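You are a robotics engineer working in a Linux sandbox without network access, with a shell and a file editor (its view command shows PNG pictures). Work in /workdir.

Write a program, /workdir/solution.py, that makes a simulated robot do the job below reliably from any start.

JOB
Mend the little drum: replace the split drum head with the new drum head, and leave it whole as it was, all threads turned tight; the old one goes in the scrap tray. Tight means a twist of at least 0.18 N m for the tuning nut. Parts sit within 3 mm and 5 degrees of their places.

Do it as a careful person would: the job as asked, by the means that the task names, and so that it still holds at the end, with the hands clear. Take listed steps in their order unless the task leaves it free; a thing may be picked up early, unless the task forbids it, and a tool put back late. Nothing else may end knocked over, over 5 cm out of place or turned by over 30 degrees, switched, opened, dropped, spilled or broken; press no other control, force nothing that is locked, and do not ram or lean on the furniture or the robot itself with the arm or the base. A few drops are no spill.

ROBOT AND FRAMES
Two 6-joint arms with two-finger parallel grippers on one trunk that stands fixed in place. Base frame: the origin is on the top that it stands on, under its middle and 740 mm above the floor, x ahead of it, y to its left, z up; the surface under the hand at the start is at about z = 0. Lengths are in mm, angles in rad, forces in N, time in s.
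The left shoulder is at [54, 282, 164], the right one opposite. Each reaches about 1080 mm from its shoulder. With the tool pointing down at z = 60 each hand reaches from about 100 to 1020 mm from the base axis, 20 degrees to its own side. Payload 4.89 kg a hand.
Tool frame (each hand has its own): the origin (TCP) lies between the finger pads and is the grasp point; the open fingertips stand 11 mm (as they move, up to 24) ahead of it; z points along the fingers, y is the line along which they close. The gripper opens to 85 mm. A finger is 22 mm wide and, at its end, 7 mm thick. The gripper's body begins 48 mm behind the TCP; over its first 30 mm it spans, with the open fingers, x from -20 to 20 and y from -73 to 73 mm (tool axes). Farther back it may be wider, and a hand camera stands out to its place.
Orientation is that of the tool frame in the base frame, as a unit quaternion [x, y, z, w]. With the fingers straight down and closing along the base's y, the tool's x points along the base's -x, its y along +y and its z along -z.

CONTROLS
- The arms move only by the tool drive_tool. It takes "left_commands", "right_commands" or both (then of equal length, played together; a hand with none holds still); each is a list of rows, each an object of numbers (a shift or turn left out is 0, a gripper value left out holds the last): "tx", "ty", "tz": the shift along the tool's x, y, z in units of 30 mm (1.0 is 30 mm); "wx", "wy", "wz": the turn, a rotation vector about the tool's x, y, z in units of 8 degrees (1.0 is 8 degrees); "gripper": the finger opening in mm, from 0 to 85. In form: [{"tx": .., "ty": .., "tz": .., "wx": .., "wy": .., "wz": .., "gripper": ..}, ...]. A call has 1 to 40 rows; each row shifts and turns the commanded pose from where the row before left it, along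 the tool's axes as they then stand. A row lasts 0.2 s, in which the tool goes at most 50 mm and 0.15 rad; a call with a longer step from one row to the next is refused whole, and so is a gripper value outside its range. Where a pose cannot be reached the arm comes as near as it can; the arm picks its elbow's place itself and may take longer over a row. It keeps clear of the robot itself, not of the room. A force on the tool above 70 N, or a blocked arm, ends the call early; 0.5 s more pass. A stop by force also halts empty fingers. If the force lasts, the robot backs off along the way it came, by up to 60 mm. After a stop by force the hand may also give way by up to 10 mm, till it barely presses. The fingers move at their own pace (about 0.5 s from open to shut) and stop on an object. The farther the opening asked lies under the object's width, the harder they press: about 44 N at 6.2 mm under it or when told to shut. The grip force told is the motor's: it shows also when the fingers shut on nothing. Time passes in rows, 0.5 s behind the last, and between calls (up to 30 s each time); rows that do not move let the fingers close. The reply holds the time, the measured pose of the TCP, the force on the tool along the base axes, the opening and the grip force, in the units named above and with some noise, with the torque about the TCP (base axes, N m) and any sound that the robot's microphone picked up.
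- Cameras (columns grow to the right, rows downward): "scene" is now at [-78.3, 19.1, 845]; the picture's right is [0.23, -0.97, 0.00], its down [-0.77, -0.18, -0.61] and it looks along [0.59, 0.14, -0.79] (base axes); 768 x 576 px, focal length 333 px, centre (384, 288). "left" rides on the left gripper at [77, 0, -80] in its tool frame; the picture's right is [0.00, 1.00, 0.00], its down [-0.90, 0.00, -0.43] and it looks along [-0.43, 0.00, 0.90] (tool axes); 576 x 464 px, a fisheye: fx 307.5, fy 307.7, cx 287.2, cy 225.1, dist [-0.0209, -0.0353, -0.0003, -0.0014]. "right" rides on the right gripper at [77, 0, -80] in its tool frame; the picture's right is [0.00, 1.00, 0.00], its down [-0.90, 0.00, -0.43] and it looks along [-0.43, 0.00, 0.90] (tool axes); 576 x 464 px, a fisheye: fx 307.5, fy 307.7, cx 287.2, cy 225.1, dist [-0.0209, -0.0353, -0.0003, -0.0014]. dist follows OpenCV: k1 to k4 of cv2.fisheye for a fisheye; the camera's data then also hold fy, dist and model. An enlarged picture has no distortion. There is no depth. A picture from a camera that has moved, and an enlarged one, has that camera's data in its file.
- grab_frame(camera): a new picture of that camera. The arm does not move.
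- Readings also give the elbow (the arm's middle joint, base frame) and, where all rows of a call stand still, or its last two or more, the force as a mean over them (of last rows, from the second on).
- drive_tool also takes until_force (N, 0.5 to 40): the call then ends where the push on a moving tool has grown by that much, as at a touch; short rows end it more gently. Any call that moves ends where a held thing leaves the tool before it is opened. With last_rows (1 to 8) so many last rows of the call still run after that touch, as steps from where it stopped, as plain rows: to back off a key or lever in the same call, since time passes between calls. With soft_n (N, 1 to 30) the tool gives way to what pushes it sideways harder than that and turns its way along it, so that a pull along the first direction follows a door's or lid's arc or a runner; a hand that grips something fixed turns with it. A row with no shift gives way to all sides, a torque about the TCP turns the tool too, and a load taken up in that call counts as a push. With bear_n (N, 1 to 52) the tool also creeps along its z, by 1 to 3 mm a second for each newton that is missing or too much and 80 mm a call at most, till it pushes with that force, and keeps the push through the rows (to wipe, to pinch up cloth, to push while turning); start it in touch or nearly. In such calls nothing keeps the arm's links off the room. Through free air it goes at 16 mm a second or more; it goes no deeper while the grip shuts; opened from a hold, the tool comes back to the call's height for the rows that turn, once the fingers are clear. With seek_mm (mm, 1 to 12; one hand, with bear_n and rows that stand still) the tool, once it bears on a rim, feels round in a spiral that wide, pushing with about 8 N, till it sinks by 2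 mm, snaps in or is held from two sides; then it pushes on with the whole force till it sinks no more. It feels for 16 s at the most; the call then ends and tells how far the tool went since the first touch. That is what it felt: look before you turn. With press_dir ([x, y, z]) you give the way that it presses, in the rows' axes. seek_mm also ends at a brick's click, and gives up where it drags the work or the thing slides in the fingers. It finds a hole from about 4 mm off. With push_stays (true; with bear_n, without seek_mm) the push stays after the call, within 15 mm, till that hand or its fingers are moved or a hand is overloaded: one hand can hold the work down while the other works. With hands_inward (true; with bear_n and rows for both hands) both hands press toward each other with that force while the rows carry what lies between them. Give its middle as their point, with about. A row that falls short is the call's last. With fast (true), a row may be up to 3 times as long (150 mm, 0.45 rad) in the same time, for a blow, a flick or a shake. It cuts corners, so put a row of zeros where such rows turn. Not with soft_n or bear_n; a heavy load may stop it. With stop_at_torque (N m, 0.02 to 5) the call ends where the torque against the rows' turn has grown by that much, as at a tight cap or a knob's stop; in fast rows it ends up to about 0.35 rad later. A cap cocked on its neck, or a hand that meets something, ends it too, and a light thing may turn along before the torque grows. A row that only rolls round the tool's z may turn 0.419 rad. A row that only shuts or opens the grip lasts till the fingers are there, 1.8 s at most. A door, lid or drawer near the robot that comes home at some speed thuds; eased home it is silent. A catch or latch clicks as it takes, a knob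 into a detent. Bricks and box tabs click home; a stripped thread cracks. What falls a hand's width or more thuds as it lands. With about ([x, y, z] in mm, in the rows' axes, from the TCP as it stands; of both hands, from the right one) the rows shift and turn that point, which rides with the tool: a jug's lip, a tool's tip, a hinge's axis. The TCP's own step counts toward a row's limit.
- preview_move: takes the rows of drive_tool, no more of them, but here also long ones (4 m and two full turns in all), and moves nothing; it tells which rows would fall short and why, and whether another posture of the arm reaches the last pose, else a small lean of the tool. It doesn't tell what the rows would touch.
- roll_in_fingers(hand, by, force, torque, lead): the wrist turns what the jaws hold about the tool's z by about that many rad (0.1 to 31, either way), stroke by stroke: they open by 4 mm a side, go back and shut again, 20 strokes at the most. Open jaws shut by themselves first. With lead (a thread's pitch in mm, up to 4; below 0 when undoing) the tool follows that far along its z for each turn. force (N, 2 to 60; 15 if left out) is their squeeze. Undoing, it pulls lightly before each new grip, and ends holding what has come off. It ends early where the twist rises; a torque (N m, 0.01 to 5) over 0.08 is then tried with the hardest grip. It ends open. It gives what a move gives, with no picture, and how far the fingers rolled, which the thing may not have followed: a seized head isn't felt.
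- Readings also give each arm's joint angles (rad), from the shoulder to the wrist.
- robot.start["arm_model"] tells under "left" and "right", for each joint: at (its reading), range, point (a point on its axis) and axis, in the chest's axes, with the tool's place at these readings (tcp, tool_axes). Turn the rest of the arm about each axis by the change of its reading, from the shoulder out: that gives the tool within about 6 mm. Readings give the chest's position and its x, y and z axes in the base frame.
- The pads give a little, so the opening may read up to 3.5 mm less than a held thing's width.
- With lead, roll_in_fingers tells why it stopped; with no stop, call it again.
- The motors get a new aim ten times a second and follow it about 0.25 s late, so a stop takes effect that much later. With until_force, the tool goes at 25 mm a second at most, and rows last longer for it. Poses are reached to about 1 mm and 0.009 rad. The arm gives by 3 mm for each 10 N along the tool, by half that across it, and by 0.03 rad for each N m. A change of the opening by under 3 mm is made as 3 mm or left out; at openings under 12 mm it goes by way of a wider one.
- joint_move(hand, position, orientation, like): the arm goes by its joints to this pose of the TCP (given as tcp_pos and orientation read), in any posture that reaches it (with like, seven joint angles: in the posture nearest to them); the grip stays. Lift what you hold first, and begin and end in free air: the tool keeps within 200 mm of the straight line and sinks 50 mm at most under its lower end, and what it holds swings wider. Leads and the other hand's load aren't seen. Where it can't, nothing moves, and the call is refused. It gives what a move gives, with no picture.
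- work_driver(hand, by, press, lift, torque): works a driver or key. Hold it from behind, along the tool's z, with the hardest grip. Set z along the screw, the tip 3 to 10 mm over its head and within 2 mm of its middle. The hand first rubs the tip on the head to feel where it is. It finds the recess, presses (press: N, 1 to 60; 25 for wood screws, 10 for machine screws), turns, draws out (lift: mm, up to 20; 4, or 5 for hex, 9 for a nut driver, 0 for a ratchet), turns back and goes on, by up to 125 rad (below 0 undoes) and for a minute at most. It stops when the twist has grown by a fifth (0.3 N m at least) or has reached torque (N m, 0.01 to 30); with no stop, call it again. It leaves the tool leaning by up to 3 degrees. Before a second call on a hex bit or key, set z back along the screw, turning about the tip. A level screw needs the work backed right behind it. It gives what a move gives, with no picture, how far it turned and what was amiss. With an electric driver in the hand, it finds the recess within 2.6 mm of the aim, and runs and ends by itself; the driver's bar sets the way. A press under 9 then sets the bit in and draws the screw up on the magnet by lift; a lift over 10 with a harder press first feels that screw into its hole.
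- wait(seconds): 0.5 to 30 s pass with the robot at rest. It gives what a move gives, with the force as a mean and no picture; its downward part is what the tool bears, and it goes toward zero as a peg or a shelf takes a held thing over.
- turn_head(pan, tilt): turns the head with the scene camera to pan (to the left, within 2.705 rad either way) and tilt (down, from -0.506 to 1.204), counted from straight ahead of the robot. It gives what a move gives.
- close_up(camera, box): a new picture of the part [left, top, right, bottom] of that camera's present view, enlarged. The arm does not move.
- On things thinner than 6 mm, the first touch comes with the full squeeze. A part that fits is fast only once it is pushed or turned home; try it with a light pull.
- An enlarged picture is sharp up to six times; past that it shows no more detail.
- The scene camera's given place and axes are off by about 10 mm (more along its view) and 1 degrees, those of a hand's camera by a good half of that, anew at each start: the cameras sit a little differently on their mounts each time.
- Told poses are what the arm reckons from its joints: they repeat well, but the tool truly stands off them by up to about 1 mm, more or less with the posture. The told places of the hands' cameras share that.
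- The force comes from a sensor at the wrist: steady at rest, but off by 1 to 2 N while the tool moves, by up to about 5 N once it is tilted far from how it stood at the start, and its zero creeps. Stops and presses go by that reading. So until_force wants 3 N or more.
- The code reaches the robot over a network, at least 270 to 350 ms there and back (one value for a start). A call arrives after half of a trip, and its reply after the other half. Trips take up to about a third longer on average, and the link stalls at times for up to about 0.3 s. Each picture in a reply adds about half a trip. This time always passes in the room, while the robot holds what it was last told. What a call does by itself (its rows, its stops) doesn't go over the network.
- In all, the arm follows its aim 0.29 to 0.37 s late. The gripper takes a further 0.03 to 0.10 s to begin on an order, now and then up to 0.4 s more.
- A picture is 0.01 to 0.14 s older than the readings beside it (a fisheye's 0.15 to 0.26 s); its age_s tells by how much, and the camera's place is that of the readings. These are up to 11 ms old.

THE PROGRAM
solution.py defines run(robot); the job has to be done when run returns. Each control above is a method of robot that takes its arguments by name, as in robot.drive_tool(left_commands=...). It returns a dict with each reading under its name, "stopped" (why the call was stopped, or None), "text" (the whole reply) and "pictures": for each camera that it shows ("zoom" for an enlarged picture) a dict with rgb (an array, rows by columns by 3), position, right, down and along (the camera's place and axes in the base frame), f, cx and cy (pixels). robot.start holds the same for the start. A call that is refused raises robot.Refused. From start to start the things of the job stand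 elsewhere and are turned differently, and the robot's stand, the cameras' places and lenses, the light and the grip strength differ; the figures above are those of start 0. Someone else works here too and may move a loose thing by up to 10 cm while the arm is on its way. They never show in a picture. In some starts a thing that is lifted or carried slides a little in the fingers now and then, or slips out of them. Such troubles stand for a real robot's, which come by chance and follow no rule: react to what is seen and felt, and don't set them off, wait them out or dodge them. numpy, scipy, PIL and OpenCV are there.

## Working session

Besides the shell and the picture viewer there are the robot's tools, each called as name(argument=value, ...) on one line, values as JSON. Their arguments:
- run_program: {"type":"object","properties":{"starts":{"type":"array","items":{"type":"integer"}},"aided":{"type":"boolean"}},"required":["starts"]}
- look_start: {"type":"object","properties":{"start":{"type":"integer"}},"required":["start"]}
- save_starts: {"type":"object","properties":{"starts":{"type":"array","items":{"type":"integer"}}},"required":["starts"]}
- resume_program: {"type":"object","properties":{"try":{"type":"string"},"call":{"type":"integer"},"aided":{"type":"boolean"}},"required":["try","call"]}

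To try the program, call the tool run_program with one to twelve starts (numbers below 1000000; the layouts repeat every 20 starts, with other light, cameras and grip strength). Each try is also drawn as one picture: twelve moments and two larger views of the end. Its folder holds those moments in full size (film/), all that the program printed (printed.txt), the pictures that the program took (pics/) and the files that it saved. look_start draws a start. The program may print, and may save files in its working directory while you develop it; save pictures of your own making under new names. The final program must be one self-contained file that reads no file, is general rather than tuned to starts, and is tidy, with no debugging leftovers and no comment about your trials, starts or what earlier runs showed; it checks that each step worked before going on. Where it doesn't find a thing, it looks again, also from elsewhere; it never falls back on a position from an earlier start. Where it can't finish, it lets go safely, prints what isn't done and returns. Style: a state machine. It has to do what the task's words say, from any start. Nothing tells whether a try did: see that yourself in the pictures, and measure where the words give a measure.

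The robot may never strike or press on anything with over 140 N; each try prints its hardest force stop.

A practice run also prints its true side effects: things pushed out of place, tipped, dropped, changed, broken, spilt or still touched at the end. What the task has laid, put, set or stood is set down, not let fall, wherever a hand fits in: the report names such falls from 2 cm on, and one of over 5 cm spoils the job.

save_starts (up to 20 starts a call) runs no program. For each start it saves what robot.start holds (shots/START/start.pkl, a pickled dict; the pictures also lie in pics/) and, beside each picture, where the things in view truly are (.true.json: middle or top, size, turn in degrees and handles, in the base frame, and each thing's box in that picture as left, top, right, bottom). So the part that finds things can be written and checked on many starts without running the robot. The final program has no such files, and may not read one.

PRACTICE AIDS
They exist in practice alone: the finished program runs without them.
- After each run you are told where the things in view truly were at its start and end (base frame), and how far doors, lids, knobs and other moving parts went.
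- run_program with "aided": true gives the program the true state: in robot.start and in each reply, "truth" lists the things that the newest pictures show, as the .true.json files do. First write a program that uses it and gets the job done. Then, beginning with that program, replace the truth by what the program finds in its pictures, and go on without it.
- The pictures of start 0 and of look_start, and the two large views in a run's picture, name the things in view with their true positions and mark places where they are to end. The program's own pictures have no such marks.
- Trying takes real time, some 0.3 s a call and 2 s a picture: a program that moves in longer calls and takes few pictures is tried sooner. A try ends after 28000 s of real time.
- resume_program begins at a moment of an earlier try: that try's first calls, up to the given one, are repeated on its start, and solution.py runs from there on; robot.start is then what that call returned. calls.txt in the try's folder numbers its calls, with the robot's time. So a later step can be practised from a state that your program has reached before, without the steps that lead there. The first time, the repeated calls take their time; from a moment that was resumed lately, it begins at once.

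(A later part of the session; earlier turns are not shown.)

```bash
cd /workdir; ls; ls runs | tail -20; wc -l p_*.py
```

```text
__pycache__
b.sh
base.py
build.py
dev.py
dev2.py
devlog.py
e1.py
e10.py
e11.py
e12.py
e2.py
e3.py
e4.py
e5.py
e6.py
e7.py
e8.py
e9.py
lab.py
layouts.py
m0left.npy
mk.sh
mont.py
p_cam.py
p_const.py
p_hand.py
p_job.py
p_move.py
p_nut.py
p_ring.py
p_room.py
p_see.py
pics
runs
shots
solution.py
start0
t1.py
t2.py
t3.py
t4.py
t5.py
t6.py
t7.py
v
vis.py
002_start0
003_start0
004_start0
005_start0
006_start0
007_start0
008_start0
009_start0
010_start0
011_start0
012_start0
013_start0
014_start0
015_start1
015_start11
015_start16
015_start19
015_start3
015_start9
   83 p_cam.py
   43 p_const.py
  120 p_hand.py
  338 p_job.py
  125 p_move.py
  187 p_nut.py
  162 p_ring.py
   94 p_room.py
  239 p_see.py
 1391 total
```

```bash
cd /workdir; cat p_cam.py p_const.py p_see.py
```

```text
import itertools
import math
from collections import Counter, namedtuple

import cv2
import numpy as np
from scipy import ndimage
from scipy.linalg import null_space
from scipy.optimize import least_squares
from scipy.spatial.transform import Rotation

UP = np.array([0.0, 0.0, 1.0])


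def turn(vector):
    return Rotation.from_rotvec(vector).as_matrix()


def heading(angle):
    return np.array([math.cos(angle), math.sin(angle), 0.0])


def wrap(angle, period=2 * math.pi):
    return (angle + period / 2) % period - period / 2


def at(xy, z):
    return np.array([xy[0], xy[1], z], float)


class View:
    """A picture with its camera. `mount` is the camera's misplacement (shift, turn) in the axes of `carrier`."""

    def __init__(self, picture, carrier=np.eye(3), mount=np.zeros(6)):
        self.rgb = np.asarray(picture['rgb'], np.float32)
        self.told_place = np.array(picture['position'], float)
        self.told_axes = np.array([picture[k] for k in ('right', 'down', 'along')], float).T
        self.focal = np.array([picture['f'], picture.get('fy', picture['f'])])
        self.centre = np.array([picture['cx'], picture['cy']])
        self.dist = np.array(picture['dist']) if picture.get('model') == 'fisheye' else None
        self.carrier = carrier
        self.set_mount(mount)

    def set_mount(self, mount):
        self.place = self.told_place + self.carrier @ mount[:3]
        self.axes = turn(self.carrier @ mount[3:]) @ self.told_axes

    def project(self, points):
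        q = (np.asarray(points, float) - self.place) @ self.axes
        if self.dist is None:
            return q[..., :2] / np.maximum(q[..., 2:], 1e-6) * self.focal + self.centre
        side = np.maximum(np.hypot(q[..., 0], q[..., 1]), 1e-9)
        angle = np.minimum(np.arctan2(side, q[..., 2]), 1.4)
        bent = angle * (1 + sum(k * angle ** (2 * i + 2) for i, k in enumerate(self.dist)))
        return q[..., :2] * (bent / side)[..., None] * self.focal + self.centre

    def on_plane(self, pixel, z):
        q = (np.asarray(pixel, float) - self.centre) / self.focal
        if self.dist is None:
            ray = np.append(q, 1.0)
        else:
            bent = angle = max(np.linalg.norm(q), 1e-9)
            for _ in range(12):
                angle = bent / (1 + sum(k * angle ** (2 * i + 2) for i, k in enumerate(self.dist)))
            ray = np.append(q / bent * math.sin(angle), math.cos(angle))
        ray = self.axes @ ray
        return self.place + ray * (z - self.place[2]) / ray[2]

    def sample(self, points):
        """Colours at these points of the room, and whether each is in the picture."""
        px = (self.project(points) - 0.5).astype(np.float32)
        flat = px.reshape(-1, px.shape[-2], 2)
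        colours = cv2.remap(self.rgb, flat[..., 0], flat[..., 1], cv2.INTER_LINEAR, borderMode=cv2.BORDER_REPLICATE)
        height, width = self.rgb.shape[:2]
        inside = (px[..., 0] > 1) & (px[..., 0] < width - 2) & (px[..., 1] > 1) & (px[..., 1] < height - 2)
        return colours.reshape(px.shape[:-1] + (3,)), inside

    def plan(self, middle, z, reach, step):
        """The level plane at height z as seen from straight above: its points, their colours, which are seen."""
        ticks = np.arange(-reach, reach + step / 2, step)
        x, y = np.meshgrid(middle[0] + ticks, middle[1] + ticks, indexing='ij')
        points = np.stack([x, y, np.full_like(x, z)], -1)
        return (points,) + self.sample(points)

# The robot.
HANDS = ('left', 'right')
ARM_BASES = {'left': (60.0, 420.0), 'right': (60.0, -420.0)}
RESTS = {'left': (400.0, 330.0, 360.0), 'right': (420.0, -560.0, 360.0)}
WORK_AREA = (400.0, 60.0)
STRIDE, ROLL_STEP, WRIST_RANGE = 48.0, 0.415, 2.88
CAMERA_BACK, CAMERA_UP = 77.0, 80.0
FINGER_HALF_WIDTH, FINGER_THICKNESS = 11.0, 7.0

# The drum. Heights are those of the assembled drum.
THIRD = 2 * math.pi / 3
STUD_CIRCLE = 105.0
HEAD_SEAT, HOOP_SEAT, SHELL_TOP, NUT_TOP = 88.0, 96.0, 100.0, 127.0
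HEAD_HEIGHT, HOOP_HEIGHT, EAR_THICKNESS, LUG_TOP, BLOCK_SEAT = 14.0, 20.0, 3.0, 62.0, 30.0
TRAY_HALF, TRAY_FLOOR, TRAY_TOP = 112.5, 4.0, 30.0

# The tuning nuts: their shape, the TCP's height over a held one, jaw openings, the turn to just short of the seat, twist.
NUT_LENGTH, NUT_BARREL, NUT_RADIUS, BARREL_RADIUS, NUT_HOLE = 28.0, 18.0, 12.8, 7.0, 3.1
OVER_NUT = 14.5
NUT_SHUT, NUT_LOOSE, NUT_WIDE = 19.0, 35.0, 46.0
PITCH, RUN_DOWN, TIGHT = 1.0, 33.0, 0.28

# Looks. A tint is taken against the table's; a round edge has a radius and the way that the tint changes outward;
# bars stand out from a round thing, from one radius to another, with half their width.
TINTS = {'split head': (-0.33, -0.18, 0.8), 'new head': (-0.38, -0.34, 0.92)}
SHELL_EDGE = (79.2, (1.0, 0.0, -0.5))
SKIN_EDGE = (82.5, (0.0, 0.0, -0.7))
HOOP_EDGE = (88.1, (1.0, 0.5, 0.0))
EARS = (96.0, 113.0, 11.0)
LUGS = (95.0, 108.0, 8.5)

# A ring that two hands carry: its radius and its wall's height; then, from its underside, how low the higher finger
# should reach and how low the lower one may.
Ring = namedtuple('Ring', 'name radius wall reach floor')
HOOP = Ring('hoop', 87.7, 20.0, 5.0, 2.0)
OLD_HEAD = Ring('split head', 87.0, 8.0, -2.0, -11.0)
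NEW_HEAD = Ring('new head', 87.0, 8.0, -2.0, -22.0)
CARRY_LEVEL, SQUEEZE = 150.0, 12.0


class Setback(Exception):
    """A step has not worked."""


# ---------------------------------------------------------------- finding things in pictures

def logs(colours):
    return np.log(np.maximum(colours, 0) + 6.0)


def yellowness(colours):
    c = logs(colours)
    return 2 * c[..., 1] - c[..., 0] - c[..., 2]


def ring_mean(image, inner, outer, step):
    n = int(math.ceil(outer / step))
    radius = np.hypot(*np.mgrid[-n:n + 1, -n:n + 1]) * step
    kernel = ((radius >= inner) & (radius <= outer)).astype(np.float32)
    return cv2.filter2D(image.astype(np.float32), -1, kernel / kernel.sum(), borderType=cv2.BORDER_REPLICATE)


def peaks(score, least, apart, most):
    """Indices of the highest local maxima."""
    tops = np.argwhere((score >= ndimage.maximum_filter(score, apart)) & (score > least))
    return [tuple(i) for i in sorted(tops.tolist(), key=lambda i: -score[tuple(i)])[:most]]


def hole_middle(view, guess, radius):
    """Middle of a small dark round hole in a level face, from its edge."""
    middle = np.array(guess, float)
    spokes = np.array([heading(a) for a in np.linspace(0, 2 * math.pi, 32, endpoint=False)])
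    radii = np.linspace(radius - 2.0, radius + 2.0, 41)
    for _ in range(3):
        colours, _ = view.sample(middle + spokes[:, None] * radii[:, None])
        rise = ndimage.gaussian_filter1d(colours[..., :2].sum(-1), 3, axis=1, order=1, mode='nearest')
        edge = radii[rise.argmax(1)]
        fit = least_squares(lambda q: spokes[:, :2] @ q[:2] + q[2] - edge, [0, 0, radius], loss='cauchy', f_scale=0.2)
        middle[:2] += fit.x[:2]
    return middle, fit.x[2]


def find_nuts(view, around, z, reach):
    """Upright nuts (a brass disc with a dark hole) whose tops are at about height z, the clearest first."""
    step = 0.7
    points, colours, seen = view.plan(around, z, reach, step)
    brass, light = yellowness(colours), logs(colours)[..., :2].mean(-1)
    disc = np.minimum(ring_mean(brass, 4.5, 8, step), ring_mean(brass, 8, 11, step) + 0.1)
    brassy = disc - ring_mean(brass, 17, 22, step)
    holed = ring_mean(light, 4.5, 8, step) - ring_mean(light, 0, 2.4, step)
    score = np.clip(brassy, 0, 0.8) * np.clip(holed, 0, 1.5) * (ring_mean(seen, 0, 8, step) > 0.99)
    score[(brassy < 0.25) | (holed < 0.25) | (disc < 0.3)] = 0
    found = []
    for index in peaks(score, 0.1, 25, 8):
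        middle, radius = hole_middle(view, points[index], NUT_HOLE)
        if abs(radius - NUT_HOLE) < 0.9:
            found.append(middle)
    return found


def stud_places(drum, z):
    """drum is (x, y, direction of the first stud)."""
    return np.array([at(drum, z) + STUD_CIRCLE * heading(drum[2] + k * THIRD) for k in range(3)])


def tints(colours):
    """Red over green, green over blue, and brightness, as logarithms."""
    c = logs(colours)
    return np.stack([c[..., 0] - c[..., 1], c[..., 1] - c[..., 2], c[..., 1]], -1)


def table_tint(view):
    """The wood's tint in this picture, which tells the camera's cast and exposure."""
    found = tints(view.rgb[::4, ::4]).reshape(-1, 3)
    wooden = (found[:, 0] > 0.24) & (found[:, 0] < 0.75) & (found[:, 1] > 0.2) & (found[:, 1] < 1.0) & (found[:, 2] > 3.2)
    return np.median(found[wooden] if wooden.mean() > 0.01 else found, 0)


def likeness(view, colours, thing):
    """From 0 to 1, how much these colours are like those of the thing."""
    off = (tints(cv2.GaussianBlur(colours, (0, 0), 0.8)) - table_tint(view) - TINTS[thing]) / (0.16, 0.16, 0.55)
    return np.exp(-0.5 * (off ** 4).sum(-1))


def find_skin(view, thing, z):
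    """Rough middle of a drum skin at height z, or None. The split one has a dark gash, the new one has none."""
    step = 3.0
    points, colours, seen = view.plan(WORK_AREA, z, 560, step)
    skin = likeness(view, colours, thing) * seen
    light = tints(colours)[..., 2]
    score = ring_mean(skin, 35, 72, step) - 1.5 * ring_mean(skin, 92, 110, step)
    for index in peaks(score, 0.5, 31, 4):
        radius = np.linalg.norm(points - points[index], axis=-1)
        gash = np.median(light[radius < 70]) - np.percentile(light[radius < 35], 3)
        if (gash > 0.5) == (thing == 'split head') and base_distance(points[index]) > 170:
            disc = (skin > 0.5) & (radius < 92)
            return points[disc].mean(0)
    return None


def find_tray(view):
    """Middle and turn of the dark square tray, or None."""
    step = 3.0
    points, colours, seen = view.plan(WORK_AREA, TRAY_TOP * 0.8, 600, step)
    off = tints(cv2.GaussianBlur(colours, (0, 0), 0.8)) - table_tint(view)
    grey = (off[..., 0] < -0.25) & (off[..., 0] > -0.6) & (off[..., 2] < 0.45) & seen
    grey = ndimage.binary_opening(ndimage.binary_fill_holes(ndimage.binary_closing(grey, iterations=2)), iterations=5)
    labels, count = ndimage.label(grey)
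    for label in range(1, count + 1):
        cells = points[labels == label][:, :2].astype(np.float32)
        middle, sides, degrees = cv2.minAreaRect(cells)
        if max(abs(side / 2 - TRAY_HALF) for side in sides) < 14 and len(cells) * step ** 2 > 0.88 * sides[0] * sides[1]:
            return np.array([*middle, wrap(math.radians(degrees), math.pi / 2)])
    return None


def find_circle(view, around, z, edge, reach):
    """Rough middle of a level round edge at height z near `around`, or None."""
    radius, change = edge
    step = 1.5
    points, colours, seen = view.plan(around, z, reach + radius + 6, step)
    slopes = np.gradient(cv2.GaussianBlur(tints(colours) @ change, (0, 0), 1.0))
    firm = seen / np.sqrt(slopes[0] ** 2 + slopes[1] ** 2 + 0.025 ** 2)
    n = int(radius / step) + 3
    outward = np.mgrid[-n:n + 1, -n:n + 1] * step
    ring = np.abs(np.hypot(*outward) - radius) < 1.2
    score = sum(cv2.filter2D(slope * firm, -1, ring * along / radius / ring.sum(), borderType=cv2.BORDER_CONSTANT)
                for slope, along in zip(slopes, outward))
    score[np.linalg.norm(points - at(around, z), axis=-1) > reach] = 0
    best = np.unravel_index(score.argmax(), score.shape)
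    return points[best] if score[best] > 0.33 else None


def fit_circle(view, guess, edge):
    """Middle of a level round edge, with the height that its size in the picture tells, or None."""
    radius, change = edge
    middle = np.array(guess, float)
    spokes = np.array([heading(a) for a in np.linspace(0, 2 * math.pi, 180, endpoint=False)])
    for span in (7.0, 3.0, 1.5):
        radii = np.arange(radius - span - 1, radius + span + 1, 0.1)
        colours, seen = view.sample(middle + spokes[:, None] * radii[:, None])
        rise = ndimage.gaussian_filter1d(tints(colours) @ change, 5, axis=1, order=1, mode='nearest')
        found, used = radii[rise.argmax(1)], seen.all(1)
        if used.mean() < 0.6:
            return None
        fit = least_squares(lambda q: (spokes[:, :2] @ q[:2] + q[2] - found)[used], [0, 0, np.median(found)],
                            loss='cauchy', f_scale=span / 6)
        middle = view.place + (middle + at(fit.x, 0) - view.place) * radius / fit.x[2]
    return middle if (np.abs(fit.fun) < 0.6).sum() > 0.55 * len(spokes) else None


def bar_angles(view, middle, z, bars):
    """Directions of the three bars at height z around `middle`, each with how clearly (0 to 1) its sides show."""
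    inner, outer, half = bars
    count = 600
    angles = np.arange(3 * count) * THIRD / count
    out = np.stack([np.cos(angles), np.sin(angles), 0 * angles], -1)[:, None]
    along, across = at(middle, z) + out * np.linspace(inner, outer, 12)[:, None], np.cross(UP, out)
    sides = []
    for side in (-1, 1):
        within, beyond = (tints(view.sample(along + across * side * (half + shift))[0]) for shift in (-0.9, 0.9))
        change = np.linalg.norm((beyond - within) * (2.0, 1.0, 0.7), axis=-1)
        sides.append((change / np.hypot(change, 0.5)).mean(1))
    score = ndimage.gaussian_filter1d(np.sqrt(sides[0] * sides[1]), 1.5, mode='wrap')
    first = score.reshape(3, count).sum(0).argmax()
    found = []
    for k in range(3):
        near = first + k * count + np.arange(-10, 11)
        clear = score[near % len(score)]
        weight = np.maximum(clear - 0.7 * clear.max(), 0) + 1e-9
        found.append((weight @ near / weight.sum() * THIRD / count, clear.max()))
    return found


def bars_turn(view, middle, z, bars):
    """Direction of the bar that points most nearly ahead, or None if fewer than two bars show."""
    clear = [angle - k * THIRD for k, (angle, shown) in enumerate(bar_angles(view, middle, z, bars)) if shown > 0.45]
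    return wrap(np.median(clear), THIRD) if len(clear) >= 2 else None


def brass_spots(view, around, z, reach):
    """Places at height z that may hold a nut in any position, the nearest to `around` first."""
    step = 2.0
    points, colours, seen = view.plan(around, z, reach + 30, step)
    yellow = tints(colours)[..., 1]
    score = (ring_mean(yellow, 0, 9, step) - ring_mean(yellow, 22, 30, step)) * (ring_mean(seen, 0, 15, step) > 0.99)
    spots = [points[index] for index in peaks(score, 0.22, 13, 12)]
    spots = [spot for spot in spots if np.linalg.norm(spot - at(around, z)) < reach]
    return sorted(spots, key=lambda spot: np.linalg.norm(spot - at(around, z)))


def resting_nuts(xy, floor):
    """The ways a nut can rest at this place: middle of its barrel's end, and its axis from there to its head."""
    yield at(xy, floor), UP
    yield at(xy, floor + NUT_LENGTH), -UP
    for slope, height in ((0.32, 6.7), (0.0, NUT_RADIUS)):
        for angle in np.arange(0, 2 * math.pi, math.pi / 36):
            axis = heading(angle) * math.cos(slope) + UP * math.sin(slope)
            yield at(at(xy, 0) - axis * NUT_BARREL, floor + height), axis


def nut_pose(view, spot, floor):
    """Barrel end and axis of the loose nut at about `spot`, by matching its outline and its hole; or None."""
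    step, reach, half = 0.4, 40.0, 65
    level = floor + NUT_LENGTH / 2
    points, colours, _ = view.plan(spot, level, reach, step)
    shades = tints(cv2.GaussianBlur(colours, (0, 0), 1.2))
    off = shades - np.median(shades.reshape(-1, 3), 0)
    brass = ndimage.binary_opening((off[..., 1] > 0.4) | (off[..., 2] > 0.7) & (off[..., 0] < -0.15), iterations=2)
    labels, _ = ndimage.label(ndimage.binary_fill_holes(ndimage.binary_closing(brass, iterations=3)))
    central = labels[np.linalg.norm(points - at(spot, level), axis=-1) < 14]
    if not central.any():
        return None
    brass = labels == np.bincount(central[central > 0]).argmax()
    dark = np.clip(np.median(shades[brass][:, 2]) - shades[..., 2], 0, 1) * brass
    circle = np.array([heading(a)[:2] for a in np.linspace(0, 2 * math.pi, 24, endpoint=False)])

    def drawn(end, axis, *parts):
        canvas = np.zeros((2 * half + 1, 2 * half + 1), np.float32)
        for radius, stations in parts:
            rims = np.vstack([end + axis * s + radius * circle @ null_space([axis]).T for s in stations])
            rims = view.place + (rims - view.place) * (level - view.place[2]) / (rims[:, 2:] - view.place[2])
            cells = np.round(((rims[:, :2] - spot[:2]) / step + half)[:, ::-1] * 16).astype(np.int32)
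            cv2.fillConvexPoly(canvas, cv2.convexHull(cells), 1.0, shift=4)
        return canvas

    matches = []
    for end, axis in resting_nuts(spot, floor):
        outline = drawn(end, axis, (BARREL_RADIUS, (0, NUT_BARREL)), (NUT_RADIUS, (NUT_BARREL, NUT_LENGTH)))
        hole = drawn(end, axis, (NUT_HOLE, (NUT_LENGTH if axis @ (view.place - end) > 0 else 0,)))
        shared = cv2.matchTemplate(brass.astype(np.float32), outline, cv2.TM_CCORR)
        overlap = shared / (outline.sum() + brass.sum() - shared)
        score = overlap + 4 * cv2.matchTemplate((dark - 0.3).astype(np.float32), hole, cv2.TM_CCORR) / outline.sum()
        i, j = np.unravel_index(score.argmax(), score.shape)
        matches.append((score[i, j], overlap[i, j], end + points[i + half, j + half] - at(spot, level), axis))
    _, overlap, end, axis = max(matches, key=lambda match: match[0])
    if overlap < 0.7:
        return None
    if abs(axis[2]) > 0.9:
        end[:2] = hole_middle(view, at(end, floor + NUT_LENGTH), NUT_HOLE)[0][:2]
    return end, axis
```

```bash
cd /workdir; cat p_move.py p_room.py p_hand.py
```

```text
# ---------------------------------------------------------------- moving the arms

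def pose(place, yaw=0.0, lean=(0.0, 0.0)):
    """A tool pose: place, yaw about the vertical (0: hand camera toward the robot), and a lean as a level rotation vector."""
    return np.array([place[0], place[1], place[2], yaw, lean[0], lean[1]], float)


def lift(height):
    """What to add to a pose to raise it."""
    return pose(UP * height)


def pitched(place, yaw, pitch):
    """A pose with the fingers tipped about their closing line; above 0 they point away from the camera's side."""
    return pose(place, yaw, pitch * np.cross(heading(yaw), UP))


def tool_axes(tool):
    return turn([tool[4], tool[5], 0.0]) @ turn(UP * tool[3]) @ np.diag([-1.0, 1.0, -1.0])


def row_between(first, second):
    axes = tool_axes(first)
    shift = axes.T @ (second[:3] - first[:3]) / 30.0
    twist = Rotation.from_matrix(axes.T @ tool_axes(second)).as_rotvec() / math.radians(8)
    return dict(zip(('tx', 'ty', 'tz', 'wx', 'wy', 'wz'), map(float, [*shift, *twist])))


def roll_rows(angle, step=ROLL_STEP):
    """Rows that only roll the tool; above 0 is clockwise from above, which screws in."""
    count = max(1, math.ceil(abs(angle) / step))
    return [{'wz': float(angle / count / math.radians(8))} for _ in range(count)]


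def rows_along(aims, ways, step, bend):
    """Rows that lead the hands in step from `aims` through `ways`, each a dict of one pose a hand."""
    rows = {hand: [] for hand in ways[0]}
    for way in ways:
        gaps = {hand: way[hand] - aims[hand] for hand in rows}
        count = max(math.ceil(max(np.linalg.norm(gap[:3]) / step, np.linalg.norm(gap[3:]) / bend, 1))
                    for gap in gaps.values())
        for hand, gap in gaps.items():
            rows[hand] += [row_between(aims[hand] + gap * i / count, aims[hand] + gap * (i + 1) / count)
                           for i in range(count)]
        aims = way
    return rows


class Arms:
    """The robot's controls, with the newest readings and the poses last aimed at."""

    def __init__(self, robot):
        self.robot = robot
        self.state = robot.start
        self.aims = {hand: self.pose(hand) for hand in HANDS}

    def do(self, control, **arguments):
        reply = getattr(self.robot, control)(**arguments)
        if 'left_tcp_pos' in reply:
            self.state = reply
        return reply

    def pose(self, hand):
        axes = Rotation.from_quat(self.state[hand + '_orientation']).as_matrix()
        across = np.cross(-UP, axes[:, 2])
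        lean = across / max(np.linalg.norm(across), 1e-9) * math.acos(np.clip(-axes[2, 2], -1, 1))
        upright = turn(-lean) @ axes
        joints = self.state[hand + '_joint angles']
        roughly = (joints[-1] - joints[0]) * (1 if hand == 'left' else -1)
        yaw = roughly + wrap(math.atan2(-upright[1, 0], -upright[0, 0]) - roughly)
        return pose(self.state[hand + '_tcp_pos'], yaw, lean)

    def width(self, hand):
        return self.state[hand + '_width']

    def force(self, hand):
        return np.array(self.state[hand + '_contact_force'], float)

    def moment(self, hand):
        return np.array(self.state[hand + '_moment'], float)

    def drive(self, rows, **options):
        """Plays these rows (a list for each hand); tells why they were stopped, if they were."""
        for first in range(0, max(map(len, rows.values())), 40):
            part = {hand + '_commands': commands[first:first + 40] for hand, commands in rows.items()}
            stopped = self.do('drive_tool', **part, **options)['stopped']
            if stopped:
                return stopped
        return None

    def follow(self, ways, grip=None, step=STRIDE, bend=0.14, afresh=True, **options):
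        """Leads the hands through `ways`: from where they are, or (to keep a squeeze) from where they were aimed."""
        if afresh:
            self.aims = {hand: self.pose(hand) for hand in HANDS}
        rows = rows_along(self.aims, ways, step, bend)
        if grip is not None:
            for commands in rows.values():
                commands[0]['gripper'] = float(grip)
        self.aims.update(ways[-1])
        return self.drive(rows, **options)

    def move(self, hand, *poses, **options):
        return self.follow([{hand: tool} for tool in poses], **options)

    def settle(self, way, within=0.5):
        """Corrects what is left of a move in free air; tells how far the hands still are from their poses."""
        for tries_left in (2, 1, 0):
            miss = max(np.linalg.norm((self.pose(hand) - tool) * [1, 1, 1, 40, 60, 60]) for hand, tool in way.items())
            if miss < within or not tries_left:
                return miss
            self.follow([way])

    def grip(self, hand, opening):
        return self.drive({hand: [{'gripper': float(opening)}, {}]})

    def reaches(self, ways):
        """Whether the arms can pass through these ways from where they are."""
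        rows = rows_along({hand: self.pose(hand) for hand in HANDS}, ways, 400.0, 1.0)
        try:
            reply = self.robot.preview_move(**{hand + '_commands': commands for hand, commands in rows.items()})
        except self.robot.Refused:
            return False
        return 'fall short' not in reply['text']


# ---------------------------------------------------------------- what stands on the table

def arm_heading(hand, wrist):
    """Direction of the upright plane in which the arm lies when its wrist is here."""
    way = np.subtract(wrist[:2], ARM_BASES[hand])
    offset = math.asin(min(134 / np.linalg.norm(way), 1))
    return math.atan2(way[1], way[0]) + (offset if hand == 'left' else -offset)


def fingertip(opening):
    """How far the fingertips stand ahead of the TCP."""
    return 24.6 - 13.6 * (opening / 85) ** 2


def arm_balls(hand, tool, opening):
    """Balls (middles, radii) that cover the fingers (the first four), the rest of the hand, and the wrist."""
    half = opening / 2
    own = np.array([(0, half + 4, 10, 12), (0, -half - 4, 10, 12), (0, half + 12, -14, 16), (0, -half - 12, -14, 16),
                    (0, 48, -48, 20), (0, -48, -48, 20), (0, 0, -75, 38), (0, 0, -115, 48), (0, 0, -165, 48),
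                    (85, 0, -92, 28), (-42, 0, -110, 20), (0, 0, -242, 66)], float)
    axes = tool_axes(tool)
    middles = tool[:3] + own[:, :3] @ axes.T
    outward = 1 if hand == 'left' else -1
    across = np.cross(UP, heading(arm_heading(hand, middles[-1])))
    back = np.cross(across, axes[:, 2])
    bend = middles[-1] + 100 * back / max(np.linalg.norm(back), 1e-6)
    return np.vstack([middles, bend, bend + outward * 127 * across]), np.append(own[:, 3], (62, 62))


class Room:
    """Known things as upright posts with rounded corners; all else that hides the table as a wall that leans back."""

    STEP, REACH, SLOPE, KERB = 5.0, 700.0, math.radians(70), 60.0

    def __init__(self):
        self.things = {'robot': [post((12, 0), 58, 105, corner=40), post((-65, 0), 35, 900)]
                       + [post(base, 95, 240) for base in ARM_BASES.values()]}
        self.open_by = np.full((2, 2), 1000.0)

    def map_table(self, views):
        """Notes how far each place lies from anything not known, from where these views show bare wood."""
        bare = False
        for view in views:
            points, colours, seen = view.plan(WORK_AREA, 0.0, self.REACH, self.STEP)
            off = tints(cv2.GaussianBlur(colours, (0, 0), 0.8)) - table_tint(view)
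            wood = seen & (np.abs(off[..., 0]) < 0.19) & (np.abs(off[..., 1]) < 0.45) & (np.abs(off[..., 2]) < 0.9)
            bare = bare | ndimage.binary_opening(wood, iterations=2)
        for posts in self.things.values():
            for one in posts:
                bare |= beside(one, points) < 15
        bare = ~ndimage.binary_opening(~bare, iterations=1)
        self.open_by = self.STEP * (ndimage.distance_transform_edt(bare) - ndimage.distance_transform_edt(~bare))

    def unknown_by(self, points):
        cells = (points[..., :2] - WORK_AREA + self.REACH) / self.STEP
        return ndimage.map_coordinates(self.open_by, np.moveaxis(cells, -1, 0), order=1, mode='nearest')

    def gap(self, points, skip=()):
        """Distance from these points to the nearest thing, the table left out."""
        level = self.unknown_by(points)
        gaps = [np.maximum(level, level * math.sin(self.SLOPE) + (points[..., 2] - self.KERB) * math.cos(self.SLOPE))]
        for name, posts in self.things.items():
            for one in posts if name not in skip else ():
                side, above = beside(one, points), points[..., 2] - one[-1]
                gaps.append(np.hypot(np.maximum(side, 0), np.maximum(above, 0)) + np.minimum(np.maximum(side, above), 0))
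        return np.min(gaps, 0)

    def clearance(self, hand, tool, opening, handled=()):
        """How far the arm stays off everything in this pose; the fingers may touch the handled things and the table."""
        middles, radii = arm_balls(hand, tool, opening)
        rest = np.minimum(self.gap(middles[4:]), middles[4:, 2]) - radii[4:]
        return min(rest.min(), (self.gap(middles[:4], handled) - radii[:4]).min())

    def places(self, step=20.0):
        x, y = np.meshgrid(np.arange(140, 660, step), np.arange(-460, 640, step), indexing='ij')
        return np.stack([x, y, 0 * x], -1).reshape(-1, 3)


def post(xy, half, top, corner=None, yaw=0.0):
    return np.array([xy[0], xy[1], yaw, half, half if corner is None else corner, top], float)


def beside(one, points):
    """Level distance of points from a post's side; below 0 within it."""
    _, _, yaw, half, corner, _ = one
    out = np.abs((points[..., :2] - one[:2]) @ turn(UP * yaw)[:2, :2]) - (half - corner)
    return np.linalg.norm(np.maximum(out, 0), axis=-1) + np.minimum(out.max(-1), 0) - corner


def base_distance(points, hands=HANDS):
    """Level distance from the nearest of these arms' bases."""
    return np.min([np.linalg.norm(points[..., :2] - ARM_BASES[hand], axis=-1) for hand in hands], 0)


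# ---------------------------------------------------------------- the left hand: getting about and looking

class Scout:
    """Takes the left hand and its camera about the table."""

    def __init__(self, arms, room):
        self.arms, self.room = arms, room
        self.mount = np.zeros(6)
        self.lens = self.frame()
        self.lens.place = self.lens.carrier.T @ (self.lens.place - arms.pose('left')[:3])
        self.lens.axes = self.lens.carrier.T @ self.lens.axes

    def frame(self):
        picture = self.arms.do('grab_frame', camera='left')['pictures']['left']
        return View(picture, tool_axes(self.arms.pose('left')), self.mount)

    def close_up(self, middle, reach):
        """An enlarged picture of what lies within reach of this point."""
        tool = self.arms.pose('left')
        rim = np.array([middle + reach * heading(k * math.pi / 6) for k in range(12)])
        pixels = self.lens.project((rim - tool[:3]) @ tool_axes(tool))
        size = np.array(self.lens.rgb.shape[1::-1])
        box = [*np.clip(pixels.min(0), 0, size - 40), *np.clip(pixels.max(0), 40, size)]
        picture = self.arms.do('close_up', camera='left', box=[int(edge) for edge in box])['pictures']['zoom']
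        return View(picture, tool_axes(tool), self.mount)

    def route(self, tools, opening):
        """A clear way up, across and then through these poses that the arm can follow, or None."""
        here, goal = self.arms.pose('left'), tools[0]
        for level in (200.0, 300.0, 390.0):
            first, last = here + lift(max(level - here[2], 0)), goal + lift(max(level - goal[2], 0))
            if min(self.room.clearance('left', first + (last - first) * k / 6, opening) for k in range(1, 6)) < 5:
                continue
            detour = pose(at(WORK_AREA, level + 60), (first[3] + last[3]) / 2)
            for way in ([first, last, *tools], [first, detour, last, *tools]):
                if self.arms.reaches([{'left': tool} for tool in way]):
                    return way[:len(way) - len(tools) + 1]
            return None
        return None

    def travel(self, choices, opening=None):
        """Goes to the first pose of the first choice (a list of poses) that can be done, and returns that choice."""
        for tools in choices:
            way = self.route(tools, opening or self.arms.width('left'))
            if way:
                stopped = self.arms.move('left', *way, grip=opening)
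                if stopped:
                    raise Setback('the left hand was stopped on its way: ' + stopped)
                return tools
        raise Setback('the left hand has no way to where it is needed')

    def hover(self, middle, height=283.0, ahead=37.0, yaw=0.0, opening=85.0):
        """Brings the camera this high over a point, with the TCP `ahead` beyond it."""
        tools = [pose(middle + UP * (height + more - CAMERA_UP) + ahead * heading(yaw + aside), yaw + aside)
                 for more in (0, 90) for aside in (0.0, -0.9, 0.9, -1.8, 1.8)]
        self.travel([[tool] for tool in tools if self.room.clearance('left', tool, 85) > 5], opening)

    def look(self, middle, reach, **stance):
        self.hover(middle, **stance)
        return self.close_up(middle, reach)

    def tour(self, near):
        """Wide pictures of the table: from over this place first, then from all over."""
        stands = [(x, y) for x in (300.0, 500.0) for y in (-200.0, 100.0, 400.0)]
        stands.sort(key=lambda stand: np.linalg.norm(np.subtract(stand, near[:2])))
        for stand in [np.clip(near[:2], (280, -250), (520, 450))] + stands:
            self.hover(at(stand, 0), height=440.0, ahead=CAMERA_BACK)
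            yield self.frame()

    def locate(self, name, near, z, edge, bars=None, **stance):
        """Middle of a round edge at height z; with bars (their height, their shape), also the direction of the first."""
        guess, tour = at(near, z), self.tour(near)
        for attempt in range(9):
            view = self.look(guess, 135.0, yaw=(0.0, 0.0, -1.2, 1.2)[attempt % 4], **stance)
            rough = find_circle(view, guess, z, edge, 110.0)
            middle = None if rough is None else fit_circle(view, rough, edge)
            if middle is not None and np.linalg.norm((middle - guess)[:2]) < 20:
                angle = bars_turn(view, middle, *bars) if bars else 0.0
                if angle is not None:
                    return middle, angle, view
            elif rough is not None:
                guess = rough
            else:
                rough = find_circle(next(tour, view), near, z, edge, 170.0)
                guess = guess if rough is None else rough
        raise Setback(f'the {name} is not to be seen')

    def calibrate(self, drum):
        """Finds how the camera sits on the hand from the nuts on the drum; gives the drum's pose and wide pictures."""
        middle, sightings, frames = at(drum, NUT_TOP), [], []
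        for yaw, height, ahead in ((0, 380, 20), (1.5, 283, 37), (0, 200, 60), (-1.5, 283, 37)):
            view = self.look(middle, 140.0, yaw=yaw, height=height, ahead=ahead)
            frames.append(self.frame())
            nuts = [nut for nut in find_nuts(view, middle, NUT_TOP, 150.0)
                    if abs(np.linalg.norm(nut - middle) - STUD_CIRCLE) < 40]
            sightings += [(view, nut, view.project(nut)) for nut in nuts]
            if len(nuts) == 3:
                middle = np.mean(nuts, 0)
        if len(sightings) < 9:
            raise Setback('the nuts on the drum are not to be seen')
        angle = np.angle(sum(complex(*(nut - middle)[:2]) ** 3 for _, nut, _ in sightings)) / 3

        def misses(q):
            studs, out = stud_places(q[6:], NUT_TOP), []
            for seen_in, _, pixel in sightings:
                seen_in.set_mount(q[:6])
                off = seen_in.on_plane(pixel, NUT_TOP) - studs
                out += list(off[np.linalg.norm(off, axis=1).argmin(), :2])
            return np.append(out, q[:6] / (80, 80, 80, 0.1, 0.1, 0.1))

        fit = least_squares(misses, [*self.mount, *middle[:2], angle], x_scale=[1] * 3 + [0.003] * 3 + [1, 1, 0.01],
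                            loss='soft_l1', f_scale=0.3)
        if np.percentile(np.abs(fit.fun), 85) > 0.6:
            raise Setback('the pictures of the drum do not agree')
        self.mount = fit.x[:6]
        for frame in frames:
            frame.set_mount(self.mount)
        return fit.x[6:], frames
```

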